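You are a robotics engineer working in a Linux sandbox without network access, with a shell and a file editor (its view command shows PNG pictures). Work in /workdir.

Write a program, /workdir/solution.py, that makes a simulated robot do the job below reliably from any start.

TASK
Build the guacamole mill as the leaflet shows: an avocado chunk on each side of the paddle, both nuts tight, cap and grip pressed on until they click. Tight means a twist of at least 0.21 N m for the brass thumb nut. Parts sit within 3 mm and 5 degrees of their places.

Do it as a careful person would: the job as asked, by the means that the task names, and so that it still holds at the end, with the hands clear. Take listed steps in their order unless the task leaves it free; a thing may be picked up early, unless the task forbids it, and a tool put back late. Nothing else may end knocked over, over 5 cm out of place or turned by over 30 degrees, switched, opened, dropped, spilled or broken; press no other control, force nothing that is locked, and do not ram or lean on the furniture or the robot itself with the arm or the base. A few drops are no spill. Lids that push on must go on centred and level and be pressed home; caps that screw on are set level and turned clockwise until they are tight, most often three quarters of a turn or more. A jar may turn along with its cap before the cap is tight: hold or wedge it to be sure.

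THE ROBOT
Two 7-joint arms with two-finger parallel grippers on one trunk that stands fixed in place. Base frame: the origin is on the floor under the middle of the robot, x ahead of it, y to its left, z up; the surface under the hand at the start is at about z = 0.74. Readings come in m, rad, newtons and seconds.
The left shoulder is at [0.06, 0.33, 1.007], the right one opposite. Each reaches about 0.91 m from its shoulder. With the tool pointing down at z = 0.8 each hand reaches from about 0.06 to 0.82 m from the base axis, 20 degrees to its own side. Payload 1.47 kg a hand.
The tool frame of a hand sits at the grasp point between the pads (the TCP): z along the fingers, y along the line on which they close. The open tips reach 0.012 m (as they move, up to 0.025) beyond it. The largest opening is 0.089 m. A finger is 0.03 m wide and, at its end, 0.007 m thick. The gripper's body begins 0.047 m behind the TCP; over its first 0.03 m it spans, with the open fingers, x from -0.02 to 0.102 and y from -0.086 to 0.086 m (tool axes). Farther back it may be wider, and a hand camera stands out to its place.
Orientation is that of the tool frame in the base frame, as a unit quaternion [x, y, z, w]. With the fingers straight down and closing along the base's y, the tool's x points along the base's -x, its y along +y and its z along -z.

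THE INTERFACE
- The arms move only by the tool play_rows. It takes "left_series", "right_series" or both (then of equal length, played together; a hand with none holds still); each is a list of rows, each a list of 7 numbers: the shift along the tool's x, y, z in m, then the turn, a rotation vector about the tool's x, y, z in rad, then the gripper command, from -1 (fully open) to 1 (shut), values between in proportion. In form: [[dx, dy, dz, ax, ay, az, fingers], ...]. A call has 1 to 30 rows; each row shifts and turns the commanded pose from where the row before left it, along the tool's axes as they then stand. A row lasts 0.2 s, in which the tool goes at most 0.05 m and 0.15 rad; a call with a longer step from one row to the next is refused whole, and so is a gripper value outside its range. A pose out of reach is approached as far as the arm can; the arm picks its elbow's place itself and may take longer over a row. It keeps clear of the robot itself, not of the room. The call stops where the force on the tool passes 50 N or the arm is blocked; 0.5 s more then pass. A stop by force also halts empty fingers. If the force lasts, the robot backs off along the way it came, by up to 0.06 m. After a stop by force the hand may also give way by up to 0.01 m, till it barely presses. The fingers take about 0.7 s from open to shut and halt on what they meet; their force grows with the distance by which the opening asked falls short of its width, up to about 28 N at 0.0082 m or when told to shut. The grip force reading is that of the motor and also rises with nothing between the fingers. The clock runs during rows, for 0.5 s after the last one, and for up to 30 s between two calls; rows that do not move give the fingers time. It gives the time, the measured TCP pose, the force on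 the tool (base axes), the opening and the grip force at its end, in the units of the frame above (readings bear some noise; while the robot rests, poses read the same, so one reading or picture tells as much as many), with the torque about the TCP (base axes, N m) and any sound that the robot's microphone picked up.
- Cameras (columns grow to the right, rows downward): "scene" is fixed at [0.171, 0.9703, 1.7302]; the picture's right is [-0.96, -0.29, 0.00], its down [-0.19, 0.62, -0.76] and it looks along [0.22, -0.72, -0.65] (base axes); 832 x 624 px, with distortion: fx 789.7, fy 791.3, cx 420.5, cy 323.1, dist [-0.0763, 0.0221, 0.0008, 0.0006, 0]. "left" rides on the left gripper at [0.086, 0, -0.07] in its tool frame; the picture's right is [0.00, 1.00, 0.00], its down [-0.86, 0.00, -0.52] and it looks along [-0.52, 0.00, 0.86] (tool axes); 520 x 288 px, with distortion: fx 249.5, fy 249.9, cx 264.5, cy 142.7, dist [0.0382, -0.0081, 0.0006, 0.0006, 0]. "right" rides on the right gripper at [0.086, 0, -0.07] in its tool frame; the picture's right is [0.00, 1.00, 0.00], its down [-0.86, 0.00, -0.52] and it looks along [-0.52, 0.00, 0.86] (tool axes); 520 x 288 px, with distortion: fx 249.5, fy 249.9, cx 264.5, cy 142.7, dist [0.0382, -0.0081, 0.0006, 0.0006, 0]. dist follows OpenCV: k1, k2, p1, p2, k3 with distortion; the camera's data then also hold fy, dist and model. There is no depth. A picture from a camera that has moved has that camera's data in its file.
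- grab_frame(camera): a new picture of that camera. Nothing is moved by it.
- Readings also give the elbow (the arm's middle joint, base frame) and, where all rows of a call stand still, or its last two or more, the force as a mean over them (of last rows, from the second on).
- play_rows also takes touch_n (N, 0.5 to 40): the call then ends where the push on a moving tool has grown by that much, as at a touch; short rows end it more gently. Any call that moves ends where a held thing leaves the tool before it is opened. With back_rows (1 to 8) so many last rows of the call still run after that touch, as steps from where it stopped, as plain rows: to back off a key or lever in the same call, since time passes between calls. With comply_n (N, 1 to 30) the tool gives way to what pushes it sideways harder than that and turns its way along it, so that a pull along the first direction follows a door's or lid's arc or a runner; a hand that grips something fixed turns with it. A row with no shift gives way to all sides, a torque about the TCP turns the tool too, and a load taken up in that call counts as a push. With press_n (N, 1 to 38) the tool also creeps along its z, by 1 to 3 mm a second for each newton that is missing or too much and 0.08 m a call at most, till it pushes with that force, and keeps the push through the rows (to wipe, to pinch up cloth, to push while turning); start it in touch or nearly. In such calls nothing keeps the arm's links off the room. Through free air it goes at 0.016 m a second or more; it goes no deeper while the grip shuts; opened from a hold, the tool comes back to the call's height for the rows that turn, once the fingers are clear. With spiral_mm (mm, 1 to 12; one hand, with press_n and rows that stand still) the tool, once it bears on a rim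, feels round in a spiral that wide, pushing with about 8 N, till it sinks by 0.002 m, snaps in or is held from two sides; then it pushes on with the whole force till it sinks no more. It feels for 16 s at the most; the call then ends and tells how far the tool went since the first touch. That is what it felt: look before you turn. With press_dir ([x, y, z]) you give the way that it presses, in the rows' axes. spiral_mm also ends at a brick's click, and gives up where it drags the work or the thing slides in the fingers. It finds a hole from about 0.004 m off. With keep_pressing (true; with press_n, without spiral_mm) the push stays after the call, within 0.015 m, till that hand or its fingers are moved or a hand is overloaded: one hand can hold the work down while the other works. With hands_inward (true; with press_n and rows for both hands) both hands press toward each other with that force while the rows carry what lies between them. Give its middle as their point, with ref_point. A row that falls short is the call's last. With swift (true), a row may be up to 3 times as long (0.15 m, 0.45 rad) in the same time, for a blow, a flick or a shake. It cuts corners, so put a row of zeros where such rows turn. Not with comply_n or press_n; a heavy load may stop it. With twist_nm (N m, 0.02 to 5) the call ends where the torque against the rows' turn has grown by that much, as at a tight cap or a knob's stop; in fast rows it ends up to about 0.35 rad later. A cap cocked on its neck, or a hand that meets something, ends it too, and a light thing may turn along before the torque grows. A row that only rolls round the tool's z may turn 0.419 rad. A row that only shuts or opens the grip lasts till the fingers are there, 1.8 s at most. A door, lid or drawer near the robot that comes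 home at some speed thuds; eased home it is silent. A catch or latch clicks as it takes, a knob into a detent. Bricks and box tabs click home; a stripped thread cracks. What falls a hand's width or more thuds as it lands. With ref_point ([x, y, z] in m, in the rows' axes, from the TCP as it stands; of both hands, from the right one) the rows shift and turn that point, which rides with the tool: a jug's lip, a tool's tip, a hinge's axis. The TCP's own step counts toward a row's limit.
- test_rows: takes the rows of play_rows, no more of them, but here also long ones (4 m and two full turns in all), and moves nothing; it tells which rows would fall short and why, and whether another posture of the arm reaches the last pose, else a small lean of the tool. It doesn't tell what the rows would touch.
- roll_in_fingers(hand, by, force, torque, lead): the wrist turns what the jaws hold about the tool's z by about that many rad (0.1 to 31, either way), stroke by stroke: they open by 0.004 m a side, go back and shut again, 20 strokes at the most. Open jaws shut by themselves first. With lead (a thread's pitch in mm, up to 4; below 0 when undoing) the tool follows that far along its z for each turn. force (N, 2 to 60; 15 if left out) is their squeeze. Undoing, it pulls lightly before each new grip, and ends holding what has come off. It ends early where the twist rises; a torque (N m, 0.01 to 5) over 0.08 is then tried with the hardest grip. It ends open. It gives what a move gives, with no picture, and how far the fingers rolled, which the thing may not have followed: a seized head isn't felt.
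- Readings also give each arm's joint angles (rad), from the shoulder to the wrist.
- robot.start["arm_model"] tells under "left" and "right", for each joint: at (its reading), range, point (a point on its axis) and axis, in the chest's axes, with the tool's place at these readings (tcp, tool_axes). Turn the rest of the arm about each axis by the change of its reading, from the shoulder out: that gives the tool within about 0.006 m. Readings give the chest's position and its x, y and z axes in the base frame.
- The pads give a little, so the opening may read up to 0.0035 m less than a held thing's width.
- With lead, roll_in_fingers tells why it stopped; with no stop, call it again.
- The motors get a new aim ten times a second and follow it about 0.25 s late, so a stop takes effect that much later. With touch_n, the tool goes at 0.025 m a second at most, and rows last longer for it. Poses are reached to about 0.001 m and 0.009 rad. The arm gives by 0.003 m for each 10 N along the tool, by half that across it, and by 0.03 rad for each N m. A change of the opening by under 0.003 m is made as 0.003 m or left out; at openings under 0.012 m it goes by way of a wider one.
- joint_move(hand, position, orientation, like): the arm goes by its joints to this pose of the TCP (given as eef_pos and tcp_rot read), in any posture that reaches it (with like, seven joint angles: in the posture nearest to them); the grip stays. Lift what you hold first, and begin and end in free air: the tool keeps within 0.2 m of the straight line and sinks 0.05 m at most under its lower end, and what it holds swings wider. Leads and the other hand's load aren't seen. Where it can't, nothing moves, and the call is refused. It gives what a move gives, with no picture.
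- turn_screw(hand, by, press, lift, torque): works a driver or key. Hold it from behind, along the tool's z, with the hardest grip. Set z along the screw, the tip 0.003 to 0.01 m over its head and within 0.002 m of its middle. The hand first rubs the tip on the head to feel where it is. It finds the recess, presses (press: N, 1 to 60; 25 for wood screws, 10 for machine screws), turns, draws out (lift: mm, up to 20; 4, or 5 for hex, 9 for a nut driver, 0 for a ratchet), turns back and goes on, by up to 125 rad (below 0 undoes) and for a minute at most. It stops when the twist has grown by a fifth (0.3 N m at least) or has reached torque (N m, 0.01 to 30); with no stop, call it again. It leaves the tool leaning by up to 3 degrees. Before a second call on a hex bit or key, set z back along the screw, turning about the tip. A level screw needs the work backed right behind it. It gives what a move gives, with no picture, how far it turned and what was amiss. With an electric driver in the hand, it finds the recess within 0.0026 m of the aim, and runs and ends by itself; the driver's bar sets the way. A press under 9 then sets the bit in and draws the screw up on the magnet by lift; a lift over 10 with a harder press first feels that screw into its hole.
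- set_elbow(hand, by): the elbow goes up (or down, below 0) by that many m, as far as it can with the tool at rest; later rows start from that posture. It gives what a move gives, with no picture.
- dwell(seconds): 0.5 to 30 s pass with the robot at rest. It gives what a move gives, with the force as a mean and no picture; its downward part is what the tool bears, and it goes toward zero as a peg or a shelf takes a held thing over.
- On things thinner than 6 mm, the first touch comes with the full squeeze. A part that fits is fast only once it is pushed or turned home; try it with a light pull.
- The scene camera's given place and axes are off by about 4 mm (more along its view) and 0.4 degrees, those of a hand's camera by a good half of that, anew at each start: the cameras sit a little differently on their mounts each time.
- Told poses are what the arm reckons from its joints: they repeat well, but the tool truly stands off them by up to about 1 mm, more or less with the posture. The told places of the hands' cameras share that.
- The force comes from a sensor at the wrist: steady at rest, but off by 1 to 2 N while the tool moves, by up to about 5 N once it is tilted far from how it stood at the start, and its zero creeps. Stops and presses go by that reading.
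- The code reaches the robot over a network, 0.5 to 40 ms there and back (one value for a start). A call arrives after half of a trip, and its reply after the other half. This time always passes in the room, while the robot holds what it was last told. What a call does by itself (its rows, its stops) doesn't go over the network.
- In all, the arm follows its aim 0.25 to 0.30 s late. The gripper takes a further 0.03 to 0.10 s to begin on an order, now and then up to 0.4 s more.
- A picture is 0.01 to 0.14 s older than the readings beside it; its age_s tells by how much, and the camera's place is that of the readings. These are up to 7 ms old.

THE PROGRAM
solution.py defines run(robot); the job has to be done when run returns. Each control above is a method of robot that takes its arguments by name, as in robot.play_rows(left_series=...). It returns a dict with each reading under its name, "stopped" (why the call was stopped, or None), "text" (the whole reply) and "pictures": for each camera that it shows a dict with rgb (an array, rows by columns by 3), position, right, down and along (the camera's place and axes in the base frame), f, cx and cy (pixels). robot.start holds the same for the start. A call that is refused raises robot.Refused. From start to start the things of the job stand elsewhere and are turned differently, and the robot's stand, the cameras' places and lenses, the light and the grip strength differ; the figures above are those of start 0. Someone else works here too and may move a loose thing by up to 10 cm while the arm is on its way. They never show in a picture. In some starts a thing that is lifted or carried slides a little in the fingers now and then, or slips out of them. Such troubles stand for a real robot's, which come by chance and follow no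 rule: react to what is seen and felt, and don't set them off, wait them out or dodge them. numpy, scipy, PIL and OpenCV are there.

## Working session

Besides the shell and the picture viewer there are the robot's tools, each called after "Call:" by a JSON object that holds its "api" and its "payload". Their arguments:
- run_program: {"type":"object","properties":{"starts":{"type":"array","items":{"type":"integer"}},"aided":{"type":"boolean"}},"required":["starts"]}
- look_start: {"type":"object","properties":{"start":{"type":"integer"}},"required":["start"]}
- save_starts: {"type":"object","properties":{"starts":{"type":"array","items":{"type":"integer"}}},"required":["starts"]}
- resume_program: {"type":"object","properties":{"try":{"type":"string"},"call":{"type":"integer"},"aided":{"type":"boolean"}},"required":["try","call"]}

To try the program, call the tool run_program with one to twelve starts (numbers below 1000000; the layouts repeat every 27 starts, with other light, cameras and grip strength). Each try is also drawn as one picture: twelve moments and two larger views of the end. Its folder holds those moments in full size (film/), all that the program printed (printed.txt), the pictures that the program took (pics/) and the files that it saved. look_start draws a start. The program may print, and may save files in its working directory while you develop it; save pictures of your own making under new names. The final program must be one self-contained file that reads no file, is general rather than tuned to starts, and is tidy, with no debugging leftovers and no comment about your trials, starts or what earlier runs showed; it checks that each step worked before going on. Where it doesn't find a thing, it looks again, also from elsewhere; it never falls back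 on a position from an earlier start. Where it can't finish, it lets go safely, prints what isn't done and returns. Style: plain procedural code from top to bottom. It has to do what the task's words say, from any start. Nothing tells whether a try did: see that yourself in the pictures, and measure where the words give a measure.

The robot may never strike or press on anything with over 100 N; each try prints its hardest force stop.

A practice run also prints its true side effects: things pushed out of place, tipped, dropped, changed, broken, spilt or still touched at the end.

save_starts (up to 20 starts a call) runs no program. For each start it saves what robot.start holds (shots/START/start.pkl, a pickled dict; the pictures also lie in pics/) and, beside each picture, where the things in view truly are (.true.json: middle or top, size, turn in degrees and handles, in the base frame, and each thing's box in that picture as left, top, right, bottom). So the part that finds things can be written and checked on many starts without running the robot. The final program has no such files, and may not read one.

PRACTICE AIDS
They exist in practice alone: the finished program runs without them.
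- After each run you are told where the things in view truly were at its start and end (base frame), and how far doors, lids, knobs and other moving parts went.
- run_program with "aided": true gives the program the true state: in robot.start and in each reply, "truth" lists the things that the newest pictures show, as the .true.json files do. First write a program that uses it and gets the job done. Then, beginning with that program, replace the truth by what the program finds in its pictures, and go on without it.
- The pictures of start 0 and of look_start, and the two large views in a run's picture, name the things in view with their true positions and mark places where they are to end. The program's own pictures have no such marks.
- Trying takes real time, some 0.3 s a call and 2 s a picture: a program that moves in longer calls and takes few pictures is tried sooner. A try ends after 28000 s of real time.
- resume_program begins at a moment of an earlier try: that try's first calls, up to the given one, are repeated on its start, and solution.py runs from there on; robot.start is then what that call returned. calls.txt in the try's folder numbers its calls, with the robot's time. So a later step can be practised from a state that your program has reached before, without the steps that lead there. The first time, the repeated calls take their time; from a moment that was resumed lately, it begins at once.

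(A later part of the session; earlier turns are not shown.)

```bash
cd /workdir; wc -l dev/*.py; cat dev/10_head.py dev/20_camera.py dev/30_arms.py
```

```text
   100 dev/10_head.py
   123 dev/20_camera.py
   150 dev/30_arms.py
   110 dev/40_parts.py
   288 dev/50_seeing.py
   145 dev/60_routes.py
   102 dev/62_survey.py
   104 dev/64_grips.py
   124 dev/66_seats.py
   399 dev/70_steps.py
   153 dev/75_job.py
    29 dev/bench.py
    41 dev/dbg.py
    15 dev/e1.py
    52 dev/e2.py
    16 dev/e3.py
    18 dev/e4.py
    32 dev/e5.py
    80 dev/fingers.py
    16 dev/geo.py
    40 dev/kin.py
    43 dev/lib0.py
    27 dev/lib1.py
    11 dev/mont.py
    39 dev/plantest.py
     2 dev/sub.py
    29 dev/t1.py
    21 dev/t2.py
   124 dev/tool.py
  2433 total
"""Builds the guacamole mill in the leaflet's order, by sight and by touch."""

import collections
import functools

import cv2
import numpy as np
from scipy.spatial import ConvexHull, cKDTree
from scipy.spatial.transform import Rotation

MM = 0.001
X, Y, Z = np.eye(3)
HANDS = ('right', 'left')
SHOULDERS = {'right': (0.06, -0.33), 'left': (0.06, 0.33)}
STATE = {}


class Setback(Exception):
    """A step did not go as planned."""


# ---------------------------------------------------------------- geometry

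def unit(v):
    return np.asarray(v, float) / max(np.linalg.norm(v), 1e-12)


def turn(vector):
    """Rotation matrix of a rotation vector."""
    return cv2.Rodrigues(np.array(vector, float))[0]


def turn_of(matrix):
    """Rotation vector of a rotation matrix."""
    return Rotation.from_matrix(matrix[:3, :3]).as_rotvec()


def frame(place=(0, 0, 0), axes=None):
    pose = np.eye(4)
    pose[:3, 3] = place
    if axes is not None:
        pose[:3, :3] = axes
    return pose


def inverse(pose):
    return frame(-pose[:3, :3].T @ pose[:3, 3], pose[:3, :3].T)


def apply(pose, points):
    return np.asarray(points, float) @ pose[:3, :3].T + pose[:3, 3]


def shifted(pose, by):
    return frame(pose[:3, 3] + by, pose[:3, :3])


def swing(start, end):
    """The smallest rotation that takes one direction to another."""
    start, end = unit(start), unit(end)
    axis = np.cross(start, end)
    if np.linalg.norm(axis) < 1e-9:
        axis = np.cross(start, X if abs(start[0]) < 0.9 else Y)
    return turn(unit(axis) * np.arccos(np.clip(start @ end, -1, 1)))


def lean_of(pose):
    """Angle between a thing's own z and the vertical, in degrees."""
    return np.degrees(np.arccos(np.clip(pose[2, 2], -1, 1)))


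def heading_of(pose):
    level = swing(pose[:3, 2], Z) @ pose[:3, :3]
    return np.arctan2(level[1, 0], level[0, 0])


def wrap(angle, period=2 * np.pi):
    return (angle + period / 2) % period - period / 2


def circle(radius, z, x=0.0, y=0.0):
    count = int(np.clip(1300 * radius, 16, 72))
    angle = (np.arange(count) + 0.5) * 2 * np.pi / count
    return np.c_[x + radius * np.cos(angle), y + radius * np.sin(angle), np.full(count, float(z))]


def lathe(*profile, x=0.0, y=0.0):
    """Points on a turned shape, from (radius, height) pairs; all in mm."""
    rings = [np.linspace(a, b, int(np.hypot(*np.subtract(a, b)) / 5) + 2) for a, b in zip(profile, profile[1:])]
    return np.vstack([circle(radius * MM, z * MM, x * MM, y * MM) for radius, z in np.vstack(rings or profile)])


def slab(width, length, low, high, corner=0.0, y=0.0, spacing=5):
    """Points in a plate with rounded corners and its length along y; all in mm."""
    grid = np.meshgrid(*[np.linspace(a, b, int((b - a) / spacing) + 2) for a, b in
                         ((-width / 2, width / 2), (-length / 2, length / 2), (low, high))])
    points = np.stack(grid, -1).reshape(-1, 3)
    beyond = points - np.clip(points, *np.outer([-1, 1], [width / 2 - corner, length / 2 - corner, np.inf]))
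    points -= beyond * np.maximum(0, 1 - corner / (np.linalg.norm(beyond, axis=1)[:, None] + 1e-9))
    return (points + Y * y) * MM

# ---------------------------------------------------------------- the hand cameras

CAMERA_DIP = 0.5435
CAMERA_MOUNT = frame([0.086, 0, -0.07], turn(-Y * CAMERA_DIP) @ turn(Z * np.pi / 2))
FULL_OPENING = 0.089
# Straight stretches of the outline of one fully open finger, in the tool's axes.
FINGER_EDGES = MM * np.array([
    [[15.0, -51.6, 11.54], [15.0, -47.6, 11.54]], [[9.0, -44.4, 11.15], [-11.0, -44.4, 11.09]],
    [[-13.88, -44.4, 7.0], [-13.99, -44.4, -12.0]], [[15.0, -52.3, -1.0], [15.0, -52.3, 8.0]],
    [[15.0, -53.28, -22.0], [15.0, -53.23, -8.0]]])


def tip_reach(opening):
    """How far the finger tips reach beyond the TCP at an opening."""
    return np.sqrt(0.055 ** 2 - (opening / 2 - 0.009) ** 2) - 0.0305


def make_view(picture, opening, mount):
    """A picture freed of its distortion, with the poses of its tool and its camera."""
    lens = np.array([[picture['f'], 0, picture['cx']], [0, picture['fy'], picture['cy']], [0, 0, 1]])
    maps = cv2.initUndistortRectifyMap(lens, np.array(picture['dist'], float), None, lens,
                                       picture['rgb'].shape[1::-1], cv2.CV_32FC1)
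    image = cv2.remap(picture['rgb'].astype(np.float32), *maps, cv2.INTER_CUBIC, borderMode=cv2.BORDER_REPLICATE)
    axes = Rotation.from_matrix(np.array([picture['right'], picture['down'], picture['along']]).T).as_matrix()
    tool = frame(picture['position'], axes) @ inverse(CAMERA_MOUNT)
    return {'image': cv2.GaussianBlur(np.maximum(image, 0), (0, 0), 0.7), 'lens': lens, 'tool': tool,
            'eye': tool @ mount, 'opening': opening, 'maps': {}}


def project(view, points):
    local = (np.asarray(points, float) - view['eye'][:3, 3]) @ view['eye'][:3, :3]
    return local[..., :2] / np.maximum(local[..., 2:], 0.01) * np.diag(view['lens'])[:2] + view['lens'][:2, 2]


def rays(view, pixels):
    flat = (np.asarray(pixels, float) - view['lens'][:2, 2]) / np.diag(view['lens'])[:2]
    return np.concatenate([flat, np.ones_like(flat[..., :1])], -1) @ view['eye'][:3, :3].T


def on_level(view, pixels, z):
    """Where the rays of pixels meet the level plane at height z."""
    way = rays(view, pixels)
    return view['eye'][:3, 3] + way * (z - view['eye'][2, 3]) / np.minimum(way[..., 2:], -1e-6)


def sample(image, pixels):
    pixels = np.asarray(pixels, np.float32)
    return cv2.remap(image, pixels[..., 0], pixels[..., 1], cv2.INTER_LINEAR, borderMode=cv2.BORDER_REPLICATE)


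def visible(view, points, margin=1.2 * MM):
    """Which points lie inside the picture and not behind a finger."""
    pixels = project(view, points)
    height, width = view['image'].shape[:2]
    seen = (pixels > 5).all(1) & (pixels < [width - 6, height - 6]).all(1)
    to_tool = inverse(view['tool'])
    eye = apply(to_tool, view['eye'][:3, 3])
    way = apply(to_tool, points) - eye + 1e-9
    for low, high in finger_boxes(view['opening']):
        a, b = (low - margin - eye) / way, (high + margin - eye) / way
        enter, leave = np.minimum(a, b).max(1), np.maximum(a, b).min(1)
        seen &= (enter > leave) | (enter > 1)
    return seen


def finger_boxes(opening):
    """Both fingers as boxes (low corner, high corner) in the tool's axes."""
    half, tip = opening / 2, tip_reach(opening)
    one = np.array([[[-0.015, half, tip - 0.011], [0.015, half + 0.0075, tip]],
                    [[-0.016, half, tip - 0.045], [0.016, half + 0.0135, tip - 0.011]],
                    [[-0.013, half - 0.001, -0.06], [0.013, half + 0.028, tip - 0.041]]])
    return np.concatenate([one, np.sort(one * [1, -1, 1], axis=1)])


def find_edges(view, pixels, normals, reach, likeness):
    """Along each outward normal: the offset of the edge at which likeness falls, and its strength."""
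    steps = np.arange(-reach - 3, reach + 3.01, 0.5)
    line = pixels[:, None] + steps[None, :, None] * normals[:, None]
    colour = sample(view['image'], line)
    slope = np.linalg.norm(colour[:, 3:] - colour[:, :-3], axis=2)
    like = sample(likeness, line)
    fall = np.maximum(like[:, :-7] - like[:, 7:], 0)
    slope, middle = slope[:, 2:-2], steps[:-7] + 1.75
    peak = np.zeros(slope.shape, bool)
    peak[:, 1:-1] = (slope[:, 1:-1] >= slope[:, :-2]) & (slope[:, 1:-1] >= slope[:, 2:])
    score = peak * fall * np.minimum(slope / 10, 1) * np.exp(-0.5 * (middle / (reach + 1)) ** 2)
    best, row = np.clip(score.argmax(1), 1, slope.shape[1] - 2), np.arange(len(pixels))
    before, at, after = slope[row, best - 1], slope[row, best], slope[row, best + 1]
    fine = np.clip((before - after) / (2 * (before - 2 * at + after) - 1e-6), -0.5, 0.5)
    return middle[best] + 0.5 * fine, score[row, best]


def edge_rows(view, spots, pixels, normals, reach, likeness):
    """For spots on an outline: their place, their edge's offset for a shift along each axis, its offset and strength."""
    slopes = [((project(view, spots + 1e-4 * axis) - pixels) * normals).sum(1) / 1e-4 for axis in np.eye(3)]
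    return np.c_[spots, np.transpose(slopes), np.transpose(find_edges(view, pixels, normals, reach, likeness))]


def finger_rows(view, reach):
    """The edge rows of the fully open fingers."""
    ends = apply(view['tool'], np.concatenate([FINGER_EDGES, FINGER_EDGES[:, ::-1] * [1, -1, 1]]))
    spots = np.linspace(ends[:, 0], ends[:, 1], 8).reshape(-1, 3)
    pixels = project(view, spots)
    normals = (project(view, spots + 0.01 * np.tile(ends[:, 1] - ends[:, 0], (8, 1))) - pixels)[:, ::-1] * [1, -1]
    normals /= np.linalg.norm(normals, axis=1)[:, None]
    return edge_rows(view, spots, pixels, normals, reach, -np.log(view['image'].mean(2) + 10))


def effect_on(rows, centre, axes):
    """How the offsets of edge rows change with a shift along some axes and a turn about them."""
    return np.c_[rows[:, 3:6] @ axes, np.cross(rows[:, :3] - centre, rows[:, 3:6]) @ axes]


def robust_step(change, offsets, weights, spread, so_far, reach):
    """Least squares step that explains the edge offsets, with strays weighed down and a prior."""
    step = np.zeros(len(spread))
    for scale in np.maximum([reach / 2, reach / 4, reach / 8, reach / 8], 0.4):
        weight = weights / (1 + ((offsets - change @ step) / scale) ** 2) ** 1.5 / 0.3 ** 2
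        normal = change.T @ (change * weight[:, None]) + np.diag(spread ** -2.0)
        step = np.linalg.solve(normal, change.T @ (weight * offsets) - so_far / spread ** 2)
    return step, offsets - change @ step



# ---------------------------------------------------------------- the arms

def command(name, **arguments):
    """Calls one of the robot's controls and keeps its readings."""
    try:
        reply = getattr(STATE['robot'], name)(**arguments)
    except STATE['robot'].Refused as refusal:
        raise Setback(f'the robot refused a call: {refusal}') from refusal
    STATE['readings'].update(reply)
    STATE['heard'] += reply.get('heard') or ''
    return reply


def reading(hand, name):
    return np.array(STATE['readings'][f'{hand}_{name}'], float)


def tool_pose(hand):
    return frame(reading(hand, 'eef_pos'), Rotation.from_quat(reading(hand, 'tcp_rot')).as_matrix())


def pointing_down(heading, pitch=0.0):
    """Tool axes with the camera toward a heading; a pitch tips the fingers to the camera's side."""
    return turn(Z * heading) @ np.diag([1.0, -1, -1]) @ turn(Y * pitch)


def arm_frames(hand, angles):
    """For rows of joint angles: the tool's poses, and each joint's point and axis."""
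    model = {key: np.array(value, float) for key, value in STATE['robot'].start['arm_model'][hand].items()}
    axes = np.tile(np.eye(3), (len(angles), 1, 1))
    shift = np.tile(np.array(STATE['robot'].start['chest position'], float), (len(angles), 1))
    points, directions = [], []
    for point, axis, change in zip(model['point'], model['axis'], (angles - model['at']).T):
        points.append(axes @ point + shift)
        directions.append(axes @ axis)
        axes = axes @ Rotation.from_rotvec(np.outer(change, unit(axis))).as_matrix()
        shift = points[-1] - axes @ point
    poses = np.tile(np.eye(4), (len(angles), 1, 1))
    poses[:, :3, :3], poses[:, :3, 3] = axes @ model['tool_axes'].T, axes @ model['tcp'] + shift
    return poses, np.stack(points, 1), np.stack(directions, 1)


def postures(hand, goals, near=None):
    """Joint angles, with the elbow up, for many tool poses, and which of them the arm takes with ease."""
    goals = np.array(goals)
    angles = np.zeros((len(goals), 7)) + ([0, 0, 0, 2, 0, 1.2, 0] if near is None else near)
    if near is None:
        outward = goals[:, :3, 3] - [*SHOULDERS[hand], 0]
        level = goals[:, 2, 2] > -0.1
        angles[level, 4] = 2 * np.sign(np.cross(outward, goals[:, :3, 2])[level, 2]) * (1 if hand == 'right' else -1)
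    for count in range(40):
        poses, points, axes = arm_frames(hand, angles)
        twist = Rotation.from_matrix(goals[:, :3, :3] @ poses[:, :3, :3].transpose(0, 2, 1)).as_rotvec()
        miss = np.hstack([goals[:, :3, 3] - poses[:, :3, 3], 0.3 * twist])
        effect = np.concatenate([np.cross(axes, poses[:, None, :3, 3] - points), 0.3 * axes], 2)
        effect[:, 2] = 0
        if count < 6 and near is None:
            effect[:, 4] = 0
        pull = np.linalg.solve(effect.transpose(0, 2, 1) @ effect + 2e-4 * np.eye(6), miss[..., None])
        step = (effect @ pull)[..., 0]
        angles += step / np.maximum(1, np.abs(step / [0.4, 0.4, 1, 0.4, 0.3, 0.4, 1.5]).max(1))[:, None]
        if count > 6 and np.abs(step).max() < 1e-3:
            break
    if near is None:
        angles[:, 6] = wrap(angles[:, 6])
    low, high = np.array([-2.0, -1.8, -3, 0.12, -2.8, -0.5, -3.25]), np.array([2.0, 1.8, 3, 3.1, 2.8, 2.9, 3.25])
    ease = np.linalg.svd(effect, compute_uv=False)[:, 5]
    good = (np.linalg.norm(miss, axis=1) < MM) & (angles > low).all(1) & (angles < high).all(1)
    return angles, good & (ease > np.where(angles[:, 3] < 0.8, 0.018, 0.028))


def rows_between(start, end, fingers, stride):
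    way, spin = end[:3, 3] - start[:3, 3], turn_of(inverse(start) @ end)
    count = int(max(1, np.ceil(np.linalg.norm(way) / stride), np.ceil(np.linalg.norm(spin) / 0.1)))
    return [[*(way / count @ start[:3, :3] @ turn(spin * row / count)).tolist(), *(spin / count).tolist(), fingers]
            for row in range(count)]


def play(hand, rows, **options):
    """Plays rows; returns why they were stopped, or None."""
    for first in range(0, len(rows), 30):
        stopped = command('play_rows', **{f'{hand}_series': rows[first:first + 30]}, **options)['stopped']
        if stopped:
            return stopped
    return None


def note_aim(hand, goal, stopped):
    """Keeps the commanded pose, from which the next rows count."""
    astray = np.linalg.norm(tool_pose(hand)[:3, 3] - goal[:3, 3]) > 3 * MM
    STATE['aim'][hand] = tool_pose(hand) if stopped or astray else goal


def move(hand, *goals, stride=0.025, **options):
    """Takes the tool in straight lines through some poses; returns why it was stopped, or None."""
    path = [STATE['aim'][hand], *goals]
    stopped = play(hand, [row for start, end in zip(path, goals)
                          for row in rows_between(start, end, STATE['fingers'][hand], stride)], **options)
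    note_aim(hand, goals[-1], stopped)
    return stopped


def go(hand, *goals, stride=0.025):
    """A move through free air."""
    stopped = move(hand, *goals, stride=stride)
    if stopped:
        raise Setback(f'the {hand} hand was {stopped}')


def lift(hand, height, stride=0.015):
    go(hand, shifted(STATE['aim'][hand], Z * height), stride=stride)


def stand_still(hand, rows=2, **options):
    """Plays rows that do not move the tool, for what the options do."""
    reply = command('play_rows', **{f'{hand}_series': [[0, 0, 0, 0, 0, 0, STATE['fingers'][hand]]] * rows}, **options)
    STATE['aim'][hand] = tool_pose(hand) if options else STATE['aim'][hand]
    return reply


def set_opening(hand, opening):
    fingers = float(np.clip(1 - 2 * opening / FULL_OPENING, -1, 1))
    if fingers != STATE['fingers'][hand]:
        STATE['fingers'][hand] = fingers
        stand_still(hand, 1)


def swing_to(hand, goal, angles):
    """Takes the tool to a pose by the arm's joints."""
    stopped = command('joint_move', hand=hand, position=goal[:3, 3].tolist(),
                      orientation=Rotation.from_matrix(goal[:3, :3]).as_quat().tolist(),
                      like=np.clip(angles, -2.95, [3.1] * 6 + [2.95]).tolist())['stopped']
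    note_aim(hand, goal, stopped)
    if stopped:
        raise Setback(f'the {hand} hand was {stopped}')


def look(hand):
    picture = command('grab_frame', camera=hand)['pictures'][hand]
    return {**make_view(picture, float(reading(hand, 'width')), STATE['mount'][hand]), 'hand': hand}


def get_ready(robot):
    STATE.update(robot=robot, readings=dict(robot.start), aim={}, fingers={}, mount={}, parts=[], cradles={},
                 held=None, grip=None, heard='')
    for hand in HANDS:
        STATE['aim'][hand], STATE['fingers'][hand] = tool_pose(hand), -1.0
        STATE['mount'][hand] = calibrate([make_view(robot.start['pictures'][hand], FULL_OPENING, CAMERA_MOUNT)])
```

```bash
cd /workdir; cat dev/60_routes.py dev/62_survey.py
```

```text
# ---------------------------------------------------------------- finding room for the hand

PARKED = {'right': frame([0.26, -0.35, 1.14], pointing_down(0)), 'left': frame([0.26, 0.56, 1.14], pointing_down(0.8))}
# The pegs and the paddle's socket on the board, and a fence before the things at the table's far left.
FIXTURES = np.vstack([*[lathe((4, 0), (4, 13), x=x, y=y) for x in (-5, 55) for y in (-330, -390)],
                      lathe((11, 0), (11, 16), x=-85, y=-345), slab(500, 1, 0, 100, y=545, spacing=12)])
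COLUMNS = [lathe((70, 700), (70, 1000), x=x / MM, y=y / MM)[::3] for x, y in SHOULDERS.values()]


def hand_boxes(opening):
    """The hand as boxes (low corner, high corner) in the tool's axes; the first four are its pads."""
    half, tip = opening / 2 / MM, tip_reach(opening) / MM
    finger = np.array([[[-15, half, tip - 11], [15, half + 7.5, tip]], [[-16, half, tip - 45], [16, half + 13.5, tip - 11]],
                       [[-13, half, tip - 55], [13, half + 24, tip - 45]], [[-13, half, tip - 66], [13, half + 38, tip - 55]],
                       [[-8, half + 10, -85], [8, 52 + 0.76 * half, tip - 63]]])
    fingers = np.stack([finger, np.sort(finger * [1, -1, 1], axis=1)], 1).reshape(-1, 2, 3)
    return MM * np.concatenate([fingers, [
        [[-24, -53, -70], [24, 53, -47]], [[-31, -53, -110], [31, 53, -70]], [[-40, -55, -230], [40, 55, -110]],
        [[-58, -18, -120], [-30, 18, -77]], [[73, -14, -100], [111, 14, -63]],
        [[55, -7, -112], [80, 7, -85]], [[30, -7, -130], [55, 7, -100]]]])


def box_corners(boxes):
    return np.stack([boxes[:, pick, [0, 1, 2]] for pick in np.ndindex(2, 2, 2)], 1).reshape(-1, 3)


def gap_to(points, pose, boxes):
    """The least distance from some points to boxes that ride on a pose, up to 5 cm."""
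    local = apply(inverse(pose), points).astype(np.float32)
    local = local[((local > boxes[:, 0].min(0) - 0.05) & (local < boxes[:, 1].max(0) + 0.05)).all(1)]
    gaps = [np.maximum(np.maximum(low - local, local - high), 0) for low, high in boxes.astype(np.float32)]
    return np.sqrt(min((gap * gap).sum(1).min(initial=0.0025) for gap in gaps))


def to_wall(points):
    return apply(inverse(STATE['bench']), points)[..., 1] - WALL


def headroom(pose, boxes):
    """The least distance of boxes that ride on a pose from the bench, and from the wall less a margin."""
    points = apply(pose, box_corners(boxes))
    return min((points[:, 2] - ground(points)).min(), to_wall(points).min() - 0.008)


def obstacles(*but):
    """Points on all that stands on the bench, but for some parts."""
    rim = slab(*(BOARD_HIGH - BOARD_LOW) / MM, 0, 0)[::2] + [*(BOARD_LOW + BOARD_HIGH) / 2, 0]
    rim = rim[np.isclose(rim[:, :2], BOARD_LOW).any(1) | np.isclose(rim[:, :2], BOARD_HIGH).any(1)]
    points = np.vstack([apply(STATE['bench'], np.vstack([FIXTURES, rim])), *STATE['cradles'].values(), *COLUMNS,
                        *[body_of(part) for part in STATE['parts'] if not any(part is other for other in but)]])
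    return points[np.unique(np.round(points / 0.003) @ [1e6, 1e3, 1], return_index=True)[1]]


def arm_gaps(hand, angles, points):
    """For rows of joint angles: the least distance of forearm and wrist from some points and from the wall."""
    joints = arm_frames(hand, angles)[1]
    balls = np.stack([joints[:, 3], (joints[:, 3] + joints[:, 4]) / 2, joints[:, 4], joints[:, 6]], 1)
    radii = np.array([0.1, 0.095, 0.095, 0.06])
    return (np.minimum(cKDTree(points).query(balls, distance_upper_bound=0.16)[0], to_wall(balls)) - radii).min(1)


def judge(hand, poses, openings, points, rise, least=1.5 * MM):
    """What each tool pose costs, coming down on it from above: infinite if it is out of reach or has no room."""
    poses = np.array(poses)
    angles, good = postures(hand, poses)
    above, good_above = postures(hand, [shifted(pose, Z * rise) for pose in poses], angles)
    good &= good_above & (np.abs(above - angles).max(1) < 0.5 + 3 * rise) & (arm_gaps(hand, angles, points) > 0.005)
    costs = np.full(len(poses), np.inf)
    shapes = [hand_boxes(opening) for opening in openings]
    for index in np.flatnonzero(good):
        if min(headroom(poses[index], boxes) for boxes in shapes) < least:
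            continue
        gap, height = min(0.05, to_wall(apply(poses[index], box_corners(shapes[0]))).min() / 2 - 0.007), 0.0
        while gap > least and height < rise + 0.004:
            here = gap_to(points, shifted(poses[index], Z * height), shapes[0])
            gap, height = min(gap, here + height / 20 * (here > least)), height + max(here, 0.004)
        if gap > least:
            wrist, stretched = np.abs(angles[index, 4:]), above[index, 3] < 0.72
            costs[index] = 4 * np.exp(-gap / 0.005) + 0.3 * wrist[0] + 0.1 * wrist[2] ** 2 + 2 * (wrist[2] > 2.85) + 3 * stretched
    return costs


def route_is_clear(hand, stations, points, margin):
    """Whether the hand and its load stay clear while the joints go evenly from each posture to the next."""
    path = np.vstack([np.linspace(a, b, int(np.abs(b - a).max() / (0.012 + 2 * margin)) + 3) for a, b in zip(stations, stations[1:])])
    poses = arm_frames(hand, path)[0]
    shapes = [(np.eye(4), hand_boxes(float(reading(hand, 'width'))))]
    if STATE['held']:
        body = KINDS[STATE['held']['part']['kind']]['body']
        shapes.append((STATE['held']['pose'], np.array([[body.min(0), body.max(0)]])))
    return all(min(gap_to(points, pose @ place, boxes), headroom(pose @ place, boxes)) > margin
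               for pose in poses[np.argsort(poses[:, 2, 3])] for place, boxes in shapes
               ) and arm_gaps(hand, path, points).min() > -0.01


def travel(hand, goal):
    """Takes the tool to a pose by the lowest clear route: straight up, across by the joints, straight down."""
    other = HANDS[hand == 'right']
    if np.linalg.norm(STATE['aim'][other][:3, 3] - PARKED[other][:3, 3]) > 0.01 and goal is not PARKED[hand]:
        travel(other, PARKED[other])
    points = obstacles(*[STATE['held']['part']] if STATE['held'] else [])
    rises = np.array([0, 0.02, 0.045, 0.08, 0.12, 0.16, 0.2, 0.25])
    starts, ends = ([shifted(pose, Z * rise) for rise in rises] for pose in (STATE['aim'][hand], goal))
    leaving, can_leave = postures(hand, starts, reading(hand, 'joint angles'))
    leaving[0], can_leave[0] = reading(hand, 'joint angles'), True
    arriving, can_arrive = postures(hand, ends, postures(hand, [goal])[0][0])
    pairs = [(up, down) for up, down in sorted(np.ndindex(len(rises), len(rises)), key=lambda pair: rises[list(pair)].sum())
             if can_leave[:up + 1].all() and can_arrive[:down + 1].all()]
    detours = [[], *[[frame([x, y * (1 if hand == 'left' else -1), 1.14], axes[:3, :3])]
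                     for axes in (goal, starts[0]) for x, y in ((0.5, 0.15), (0.4, 0.3))]]
    for margin, detour in [(margin, detour) for margin in (0.02, 0.007, 0.003) for detour in detours]:
        by_way, can_pass = postures(hand, detour) if detour else ([], [True])
        for up, down in pairs if can_pass[0] else ():
            if route_is_clear(hand, [leaving[up], *by_way, arriving[down]], points, margin):
                if up:
                    go(hand, starts[up], stride=0.03)
                for pose, angles in zip([*detour, ends[down]], [*by_way, arriving[down]]):
                    swing_to(hand, pose, angles)
                if down:
                    go(hand, goal, stride=0.03)
                return
    raise Setback(f'no clear route for the {hand} hand')


def hands_for(spot):
    """The hands that may work at a spot, the handier one first."""
    return ('left', 'right') if spot[1] > STATE['bench'][1, 3] + 0.12 else ('right', 'left')[:1 + (spot[1] > -0.2)]


def view_of(spot, distance, heading=None, hand=None):
    """Takes a picture of a spot from the handiest place above it, if given with the camera toward a heading."""
    points = obstacles()
    headings = np.arange(12) * np.pi / 6 if heading is None else heading + np.radians([0, -15, 15, -30, 30, -50, 50, -90, 90])
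    for hand in [hand] if hand else hands_for(spot):
        for dip, further in ((90, 0), (90, 0.04), (78, 0), (90, 0.08), (78, 0.06), (90, 0.13), (64, 0), (64, 0.08)):
            axes = [pointing_down(angle, np.radians(dip - 90) + CAMERA_DIP) for angle in headings]
            poses = [frame(spot - tool @ apply(CAMERA_MOUNT, Z * (distance + further)), tool) for tool in axes]
            costs = judge(hand, poses, [float(reading(hand, 'width'))], points, 0.02, least=0.022)
            costs += 0 if heading is None else 2 * np.abs(headings - heading)
            if np.isfinite(costs.min()):
                travel(hand, poses[costs.argmin()])
                return look(hand)
    raise Setback('there is no place to look from')


# ---------------------------------------------------------------- looking over the bench

# Places for the camera over the bench, in the axes of the mill's base: hand, x, y and heading.
LOOKOUTS = (('right', -0.13, -0.05, 1.57), ('right', -0.02, -0.2, 1.57), ('right', -0.13, -0.3, -1.57),
            ('right', 0.03, -0.36, -1.57), ('left', -0.13, 0.36, 1.57), ('left', -0.07, 0.2, -1.57))
SURE, SEEN = 0.45, 0.3


def overhead(place, heading):
    """The tool's pose with its camera at a place and looking straight down."""
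    axes = pointing_down(heading, CAMERA_DIP)
    return frame(place - axes @ CAMERA_MOUNT[:3, 3], axes)


def find_base():
    """Raises the hands, finds the mill's base and returns the pictures taken."""
    pictures = STATE['robot'].start['pictures']
    views = [make_view(pictures[hand], FULL_OPENING, STATE['mount'][hand]) for hand in HANDS]
    for hand in HANDS:
        if STATE['aim'][hand][2, 3] < 1.07:
            lift(hand, 1.08 - STATE['aim'][hand][2, 3], stride=0.025)
    swing_to('left', PARKED['left'], postures('left', [PARKED['left']])[0][0])
    for place in ([0.5, -0.08, 1.22], [0.45, -0.25, 1.22], [0.45, 0.08, 1.22]):
        goal = overhead(place, np.pi / 2)
        swing_to('right', goal, postures('right', [goal])[0][0])
        views.append(look('right'))
        for part in sort_out(sightings('base', views) + sightings('deck', views), []):
            if part['kind'] == 'base' and part['score'] > 0.5:
                part.update(pose=part['pose'] @ frame(axes=turn(Z * np.pi * (part['pose'][0, 0] < 0))), placed=True)
                STATE['parts'], STATE['bench'] = [part], part['pose']
                return views[2:]
    raise Setback('the base of the mill is not to be seen')


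def find_leaflet(views):
    """Finds the leaflet behind the mill, so that the hands keep clear of it."""
    def pose_of(x, y, heading):
        return STATE['bench'] @ frame([x, y, TABLE_TOP - BOARD_TOP], turn(Z * heading))

    best = np.array([0.17, 0.0, 0.0])
    for scale in (4, 2, 2, 1):
        for step in np.diag([0.007, 0.012, 0.03]) * scale:
            best = max((best + k * step for k in range(-2, 3)), key=lambda at: cover('leaflet', pose_of(*at), views))
    pose = fit('leaflet', pose_of(*best), views, (8, 8, 0.1), (0.1, 0.1, 3))[0]
    STATE['parts'].append({'kind': 'leaflet', 'pose': pose, 'score': 1.0, 'placed': True})


def loose(kind=None):
    held = STATE['held'] and STATE['held']['part']
    return [part for part in STATE['parts'] if not part['placed'] and part is not held and kind in (None, part['kind'])]


def placed(kind):
    return [part for part in STATE['parts'] if part['placed'] and part['kind'] == kind]


def notice(views, afresh=None):
    """Brings the loose parts up to date with new pictures; looks anew for those in doubt, and for one kind."""
    for view in views:
        view.pop('clear', None)
    parts = loose()
    for part in parts:
        points = body_of(part)[::5]
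        seen = [view for view in views if sample(clear_pixels(view), project(view, points)[None]).mean() > 0.6
                and unit(view['eye'][:3, 3] - points[0])[2] > 0.5]
        if seen:
            pose, part['score'] = settle(part['kind'], part['pose'], seen, 3, (5, 3, 2))
            part['pose'] = pose if part['score'] > SURE else part['pose']
    others = [part for part in STATE['parts'] if not any(part is one for one in parts)]
    for kind, traits in KINDS.items():
        known = sum(part['kind'] == kind and part['score'] > SURE for part in STATE['parts'])
        if known < traits['count'] or kind == afresh:
            parts += sightings(kind, views)
    STATE['parts'] = others + sort_out(parts, others)


def survey(shift=(0, 0)):
    """Takes pictures of the whole bench from above."""
    views = []
    for hand, x, y, heading in LOOKOUTS:
        goal = overhead(apply(STATE['bench'], [x + shift[0], y + shift[1], 0.39]), heading)
        if postures(hand, [goal])[1][0]:
            travel(hand, goal)
            set_opening(hand, FULL_OPENING)
            views.append(look(hand))
    return views


def take_stock():
    """Finds the base, the leaflet and the parts, and with their help the true mounts of the cameras."""
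    views = find_base() + survey()
    find_leaflet(views)
    notice(views)
    marks = [part for part in STATE['parts']
             if part['score'] > 0.6 and lean_of(part['pose']) < 2 and part['kind'] not in ('leaflet', 'crank')]
    for hand in HANDS:
        own = [view for view in views if view['hand'] == hand]
        STATE['mount'][hand] = calibrate(own, marks) if own else STATE['mount'][hand]
    for part in loose() + placed('base'):
        part['pose'] = settle(part['kind'], part['pose'], views, 2, (3, 2))[0]
```

```bash
cd /workdir; cat dev/64_grips.py dev/66_seats.py
```

```text
# ---------------------------------------------------------------- choosing a grip

def pinch(point, width, bite, pitch=0, aside=0, spin=0, roll=0, cost=0.0):
    """A way to hold a part: the pads close on a point of it, so far within their tips and aside (mm, degrees)."""
    axes = turn(Z * np.radians(spin)) @ turn(X * np.radians(roll)) @ pointing_down(0, np.radians(pitch))
    place = np.multiply(point, MM) - axes @ [aside * MM, 0, tip_reach(width * MM) - bite * MM]
    return {'pose': frame(place, axes), 'width': width * MM, 'cost': cost}


def from_above(point, width, depth, pitches=(0, -15, 15), spins=(0,), roll=0):
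    """Pinches from above, in which the pads reach so deep under a point at the top of the part."""
    return [pinch(np.subtract(point, Z * (depth - 15 * abs(np.sin(np.radians(pitch))))), width, 0, pitch, 0, spin, roll,
                  cost=abs(pitch) / 10) for pitch in pitches for spin in spins]


def across(height, width, depth, pitches):
    """Pinches for a turned part that lies on its side, in which a corner of the pads reaches so deep past its axis."""
    return [pinch((np.sign(pitch) * depth, 0, height), width, 0, pitch, 15 * np.sign(pitch) * (abs(pitch) < 80),
                  cost=abs(abs(pitch) - 45) / 25 + 7 / depth) for pitch in pitches]


def tube_grips(length, width):
    return from_above((0, 0, length), width, 20) + across(length - 16, width, 7.5, (-45, 45, -60, 60, -30, 30, -75, 75))


GRIPS = {
    'long spacer': tube_grips(75, 20),
    'short spacer': tube_grips(60, 20),
    'bowl': [grip for side in (-1, 1) for grip in from_above((0, side * 58, 56), 6, 15, roll=-15 * side)],
    'deck': from_above((63.5, 0, 12), 17, 16, spins=(-90, 90)),
    'hopper': [grip for side in (-1, 1) for grip in from_above((0, side * 59, 66), 5, 17, roll=-12 * side)],
    'sieve': from_above((0, 0, 19), 22, 13),
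    'paddle': from_above((0, 0, 106), 10, 30, (0,), range(0, 180, 15)) + from_above((0, 0, 106), 10, 25, (-15, 15), (0, 90)),
    'chunk': [pinch((x, 0, 19), 42, 4.5, pitch * side, 0, 90 + 90 * side)
              for x, pitch in ((-7, 13), (-7, 11), (-3, 8), (0, 4)) for side in (1, -1)],
    'bridge': from_above((0, 0, 14), 30, 11, spins=(90,)),
    'nut': from_above((0, 0, 14), 29, 11, (0,)),
    'crank': from_above((0, -24, 12), 24, 9.5, spins=(-90, 90)),
    'cap': from_above((0, 0, 18), 19, 14) + across(10, 19, 6.5, (-45, 45, -60, 60)),
    'grip': from_above((0, 0, 35), 26, 22) + across(19, 26, 9.5, (-45, 45, -60, 60, -30, 30)),
}
# Further grips that serve only to set a part down where it is easier to take.
ROUGH_GRIPS = {
    'long spacer': [grip for height in (37, 60) for depth in (7.5, 3) for grip in across(height, 20, depth, (-90, 90))],
    'short spacer': [grip for depth in (7.5, 3) for grip in across(30, 20, depth, (-90, 90))],
    'bridge': [grip for y in (-55, 55) for grip in from_above((0, y, 14), 30, 11, (0,), (-90, 90))]
    + [pinch((0, y, z), 30, 0, pitch, 0, 90, cost=1) for y, z, pitch in ((-90, 6, 50), (-97, 3, 36), (-100, 2, 30))],
    'chunk': from_above((-5, 0, 29), 42, 20, (0, -15, 15, -30, 30), (0, 180)),
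    'nut': [pinch((0, 0, 8), 29, bite, pitch, aside, cost=4 / bite + abs(aside) / 10 + abs(pitch) / 60)
            for bite in (2.5, 5) for pitch in range(-60, 61, 20) for aside in (-9, 0, 9)],
    'cap': across(8, 19, 6.5, (-90, 90)),
    'grip': across(18, 26, 9.5, (-90, 90)),
}


def symmetries(kind, flips=False):
    """The turns that leave a kind of part looking the same."""
    traits = KINDS[kind]
    turns = [frame(axes=turn(Z * 2 * np.pi * k / traits['turns'])) for k in range(traits['turns'])]
    over = frame(Z * traits['height'], turn(X * np.pi))
    return turns + [over @ one for one in turns if flips and traits['flips']]


def release_opening(width):
    """How far the fingers open to let go of a part; a wide part leaves little room."""
    return width + (0.008 if width < 0.04 else 0.004)


def best_seat(hand, kind, grip, seats, points):
    """For a part held in a grip: the cost, the part's pose and the tool's pose at the handiest of some seats."""
    best = (np.inf, None, None)
    for seat in sorted(seats, key=lambda seat: seat['cost']):
        if seat['cost'] < best[0]:
            poses = [seat['pose'] @ one @ grip['pose'] for one in seat.get('turns') or symmetries(kind)]
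            costs = judge(hand, poses, [release_opening(grip['width']), grip['width']], points, seat['rise']) + seat['cost']
            if costs.min() < best[0]:
                best = (costs.min(), seat, poses[costs.argmin()])
    return best


def plan_pick(part, grips, seats, *without):
    """The handiest way to take a part to one of some seats, if some other parts were not there, or None."""
    kind, plans = part['kind'], []
    points, others = obstacles(*without), obstacles(part, *without)
    stands = [part['pose'] @ one for one in symmetries(kind, flips=True)]
    for rank, hand in enumerate(hands_for(middle_of(part))):
        for grip in sorted(grips, key=lambda grip: grip['cost']):
            least = min([plan['cost'] for plan in plans], default=np.inf) - grip['cost'] - rank
            at_seat = None
            options = [stand for stand in stands if (stand @ grip['pose'])[2, 2] < -0.45]
            for spare in (0.022, 0.012, 0.006) if options and least > 0 else ():
                costs = judge(hand, [stand @ grip['pose'] for stand in options],
                              [grip['width'] + spare, grip['width']], points, HOVER)
                costs += [2 * ((stand @ grip['pose'])[2, 0] < -0.4) for stand in options]
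                if costs.min() < least:
                    at_seat = best_seat(hand, kind, grip, seats, others)[0] if at_seat is None else at_seat
                    cost = costs.min() + at_seat
                    if cost < least:
                        least = cost
                        plans.append({'cost': cost + grip['cost'] + rank, 'hand': hand, 'grip': grip, 'seats': seats,
                                      'stand': options[costs.argmin()], 'opening': grip['width'] + spare})
    return min(plans, key=lambda plan: plan['cost'], default=None)


# ---------------------------------------------------------------- the places in the mill

# For each kind, in the leaflet's order: the part that shows where it goes, its spots on that part and its
# height there, and the heights above its place at which it may catch on the way down (all in mm).
RODS_AT = [(0, -92), (0, 92)]
PLACES = {
    'long spacer': ('base', RODS_AT, 22, [177]),
    'bowl': ('base', [(0, 0)], 22, [5]),
    'deck': ('base', [(0, 0)], 97, [102]),
    'hopper': ('deck', [(0, 0)], -6, [18]),
    'sieve': ('hopper', [(0, 0)], 3.5, [15]),
    'paddle': ('sieve', [(0, 0)], 3.5, [16]),
    'chunk': ('paddle', [(28.7, 0), (-28.7, 0)], 0, []),
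    'short spacer': ('deck', RODS_AT, 12, [90]),
    'bridge': ('paddle', [(0, 0)], 71, [57, 47, 35, 30]),
    'nut': ('bridge', RODS_AT, 14, [16]),
    'crank': ('bridge', [(0, 0)], 35, [22, 12]),
    'cap': ('crank', [(0, 0)], 12, [10]),
    'grip': ('crank', [(0, -62)], 12, [20]),
}
# The heights over their places below which nuts must be turned, and cap and grip be pressed (mm).
FREE_TRAVEL_ENDS = {'nut': 11, 'cap': 4, 'grip': 6}
THREAD, THREAD_LENGTH, TIGHT = 1.25 * MM, 8.5 * MM, 0.3
SOFT_SQUEEZE = 2 * MM
HOVER, SQUEEZE_OPENING = 0.06, 0.058
# The room that the mill takes up as it grows.
MILL = np.vstack([slab(150, 230, 0, 109, spacing=12), lathe((64, 109), (64, 157)), slab(30, 220, 109, 199, spacing=12)])


def places(kind):
    """The poses of a kind of part in the finished mill."""
    guide, spots, z, _ = PLACES[kind]
    pose = placed(guide)[0]['pose']
    pointer = placed({'chunk': 'paddle', 'crank': 'paddle', 'nut': 'bridge', 'grip': 'crank'}.get(kind, 'deck')) or placed('base')
    heading = heading_of(pointer[0]['pose'])
    axes = turn(Z * (heading if guide == 'crank' else wrap(heading, np.pi)))
    return [frame(pose[:3, 3] + axes @ [x * MM, y * MM, z * MM], axes @ turn(Z * np.pi * (x < 0))) for x, y in spots]


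def free_seats(kind, but=None):
    """Where a part may be let go: at a place that no other has taken, or, where it can slide home, some way above it."""
    seats = []
    for index, pose in enumerate(places(kind)):
        if not any(part['place'] == index and part is not but for part in placed(kind)):
            for short in (0, 0.02, 0.04, 0.06) if 'spacer' in kind else (0.002, 0.005, 0.009, 0.016, 0.025) if kind == 'chunk' else (0,):
                catches = [height * MM - short for height in PLACES[kind][3]]
                rise = max([0.016 if kind == 'nut' else 0.04 - short, *catches]) + 0.018
                seats.append({'place': index, 'pose': shifted(pose, Z * short), 'short': short, 'catches': catches,
                              'rise': rise, 'cost': short * (5 if catches else 300)})
    return seats


def serving_hands():
    """The hands that reach over the middle of the mill."""
    over = frame(apply(placed('base')[0]['pose'], Z * 0.26), pointing_down(0))
    return [hand for hand in HANDS if postures(hand, [over])[1][0]] or HANDS


def pick_cost(hand, kind, pose, points):
    """What it would cost to take a part with a pose in one of the grips that bring it to its place."""
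    tools = [pose @ one @ grip['pose'] for grip in GRIPS[kind][:6] for one in symmetries(kind, flips=True)[::2 if
             KINDS[kind]['turns'] > 2 and lean_of(pose) < 45 else 1]]
    tools, width = [tool for tool in tools if tool[2, 2] < -0.45], GRIPS[kind][0]['width']
    return judge(hand, tools, [width + 0.012, width], points, HOVER).min() if tools else np.inf


def spare_seats(part):
    """Free spots on the bench where a part may be set down, upright or else on its side, and be taken again with ease."""
    kind, found = part['kind'], []
    others = np.vstack([obstacles(part), apply(placed('base')[0]['pose'], MILL)])
    taken = cKDTree(np.vstack([others[others[:, 2] > BOARD_TOP + 2 * MM], body_of(part)])[:, :2])
    spots = apply(STATE['bench'], np.stack(np.meshgrid(np.arange(-0.21, 0.24, 0.01), np.arange(-0.5, 0.51, 0.01), [0]), -1))
    spots = spots.reshape(-1, 3)
    hands = serving_hands()
    reach = np.min([np.linalg.norm(spots[:, :2] - SHOULDERS[hand], axis=1) for hand in hands], 0)
    spots = spots[(reach > 0.26) & (reach < 0.66) & (taken.query(spots[:, :2])[0] > 0.03)]
    for lean in (0, 90) if lean_of(part['pose']) > 70 and kind != 'nut' else (0,):
        for heading in np.arange(4 if lean else max(1, 4 // KINDS[kind]['turns'])) * np.pi / 2:
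            shape = resting(kind, np.zeros(3), heading, lean, 0)
            plan = np.unique(np.round(apply(shape, KINDS[kind]['body'])[:, :2] / 0.008), axis=0) * 0.008
            points = spots[:, None] + np.c_[plan, np.zeros(len(plan))]
            room, beyond = taken.query(points[..., :2], distance_upper_bound=0.1)[0].min(1), off_board(points)
            costs = np.linalg.norm(spots - middle_of(part), axis=1) + 6 * np.exp(-room / 0.03) + lean / 30
            to_edges = apply(inverse(STATE['bench']), points)[..., :2].min(1) - [TABLE_EDGE + 0.025, WALL + 0.06]
            costs[(room < 0.016) | (beyond.max(1) > -0.006) & (beyond.min(1) < 0.015) | (to_edges.min(1) < 0)] = np.inf
            for _ in range(6):
                spot, cost = spots[costs.argmin()], costs.min()
                costs[np.linalg.norm(spots - spot, axis=1) < 0.06] = np.inf
                pose = shifted(shape, [*spot[:2], ground(spot)])
                hand = min(hands, key=lambda hand: np.linalg.norm(spot[:2] - SHOULDERS[hand]))
                cost += pick_cost(hand, kind, pose, others) if np.isfinite(cost) else 0
                found += [(cost, pose)] if np.isfinite(cost) else []
    return [{'pose': shifted(pose, Z * short), 'short': short, 'catches': [], 'rise': HOVER, 'cost': cost + 100 * short}
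            for cost, pose in sorted(found, key=lambda pair: pair[0])[:12]
            for short in ((0, 0.005, 0.009, 0.012) if kind in ('nut', 'bridge') else (0,))]


def plan_aside(part, *without):
    return plan_pick(part, GRIPS[part['kind']] + ROUGH_GRIPS.get(part['kind'], []), spare_seats(part), *without)


def first_to_move(part, plan_for):
    """The loose neighbour of a part without which there would be a plan for it, or None."""
    near = cKDTree(body_of(part))
    gaps = [(near.query(body_of(other))[0].min(), other) for other in loose() if other is not part]
    for gap, other in sorted(gaps, key=lambda pair: pair[0])[:3]:
        if gap < 0.07 and plan_for(other) and plan_aside(other):
            return other
    return None


def in_the_way(part):
    """Which part to set aside, if there is no way to bring a part straight to its place: a neighbour or the part itself."""
    seats = free_seats(part['kind'])
    return (first_to_move(part, lambda other: plan_pick(part, GRIPS[part['kind']], seats, other))
            or plan_aside(part) and part or first_to_move(part, lambda other: plan_aside(part, other)))


def under_deck():
    """The loose parts that could not be taken from under the deck's edge."""
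    deck = cKDTree(apply(places('deck')[0], DECK)[:, :2])
    return [part for part in loose() if part['kind'] not in ('deck', 'bridge') and deck.query(body_of(part)[:, :2])[0].min() < 0.042]
```

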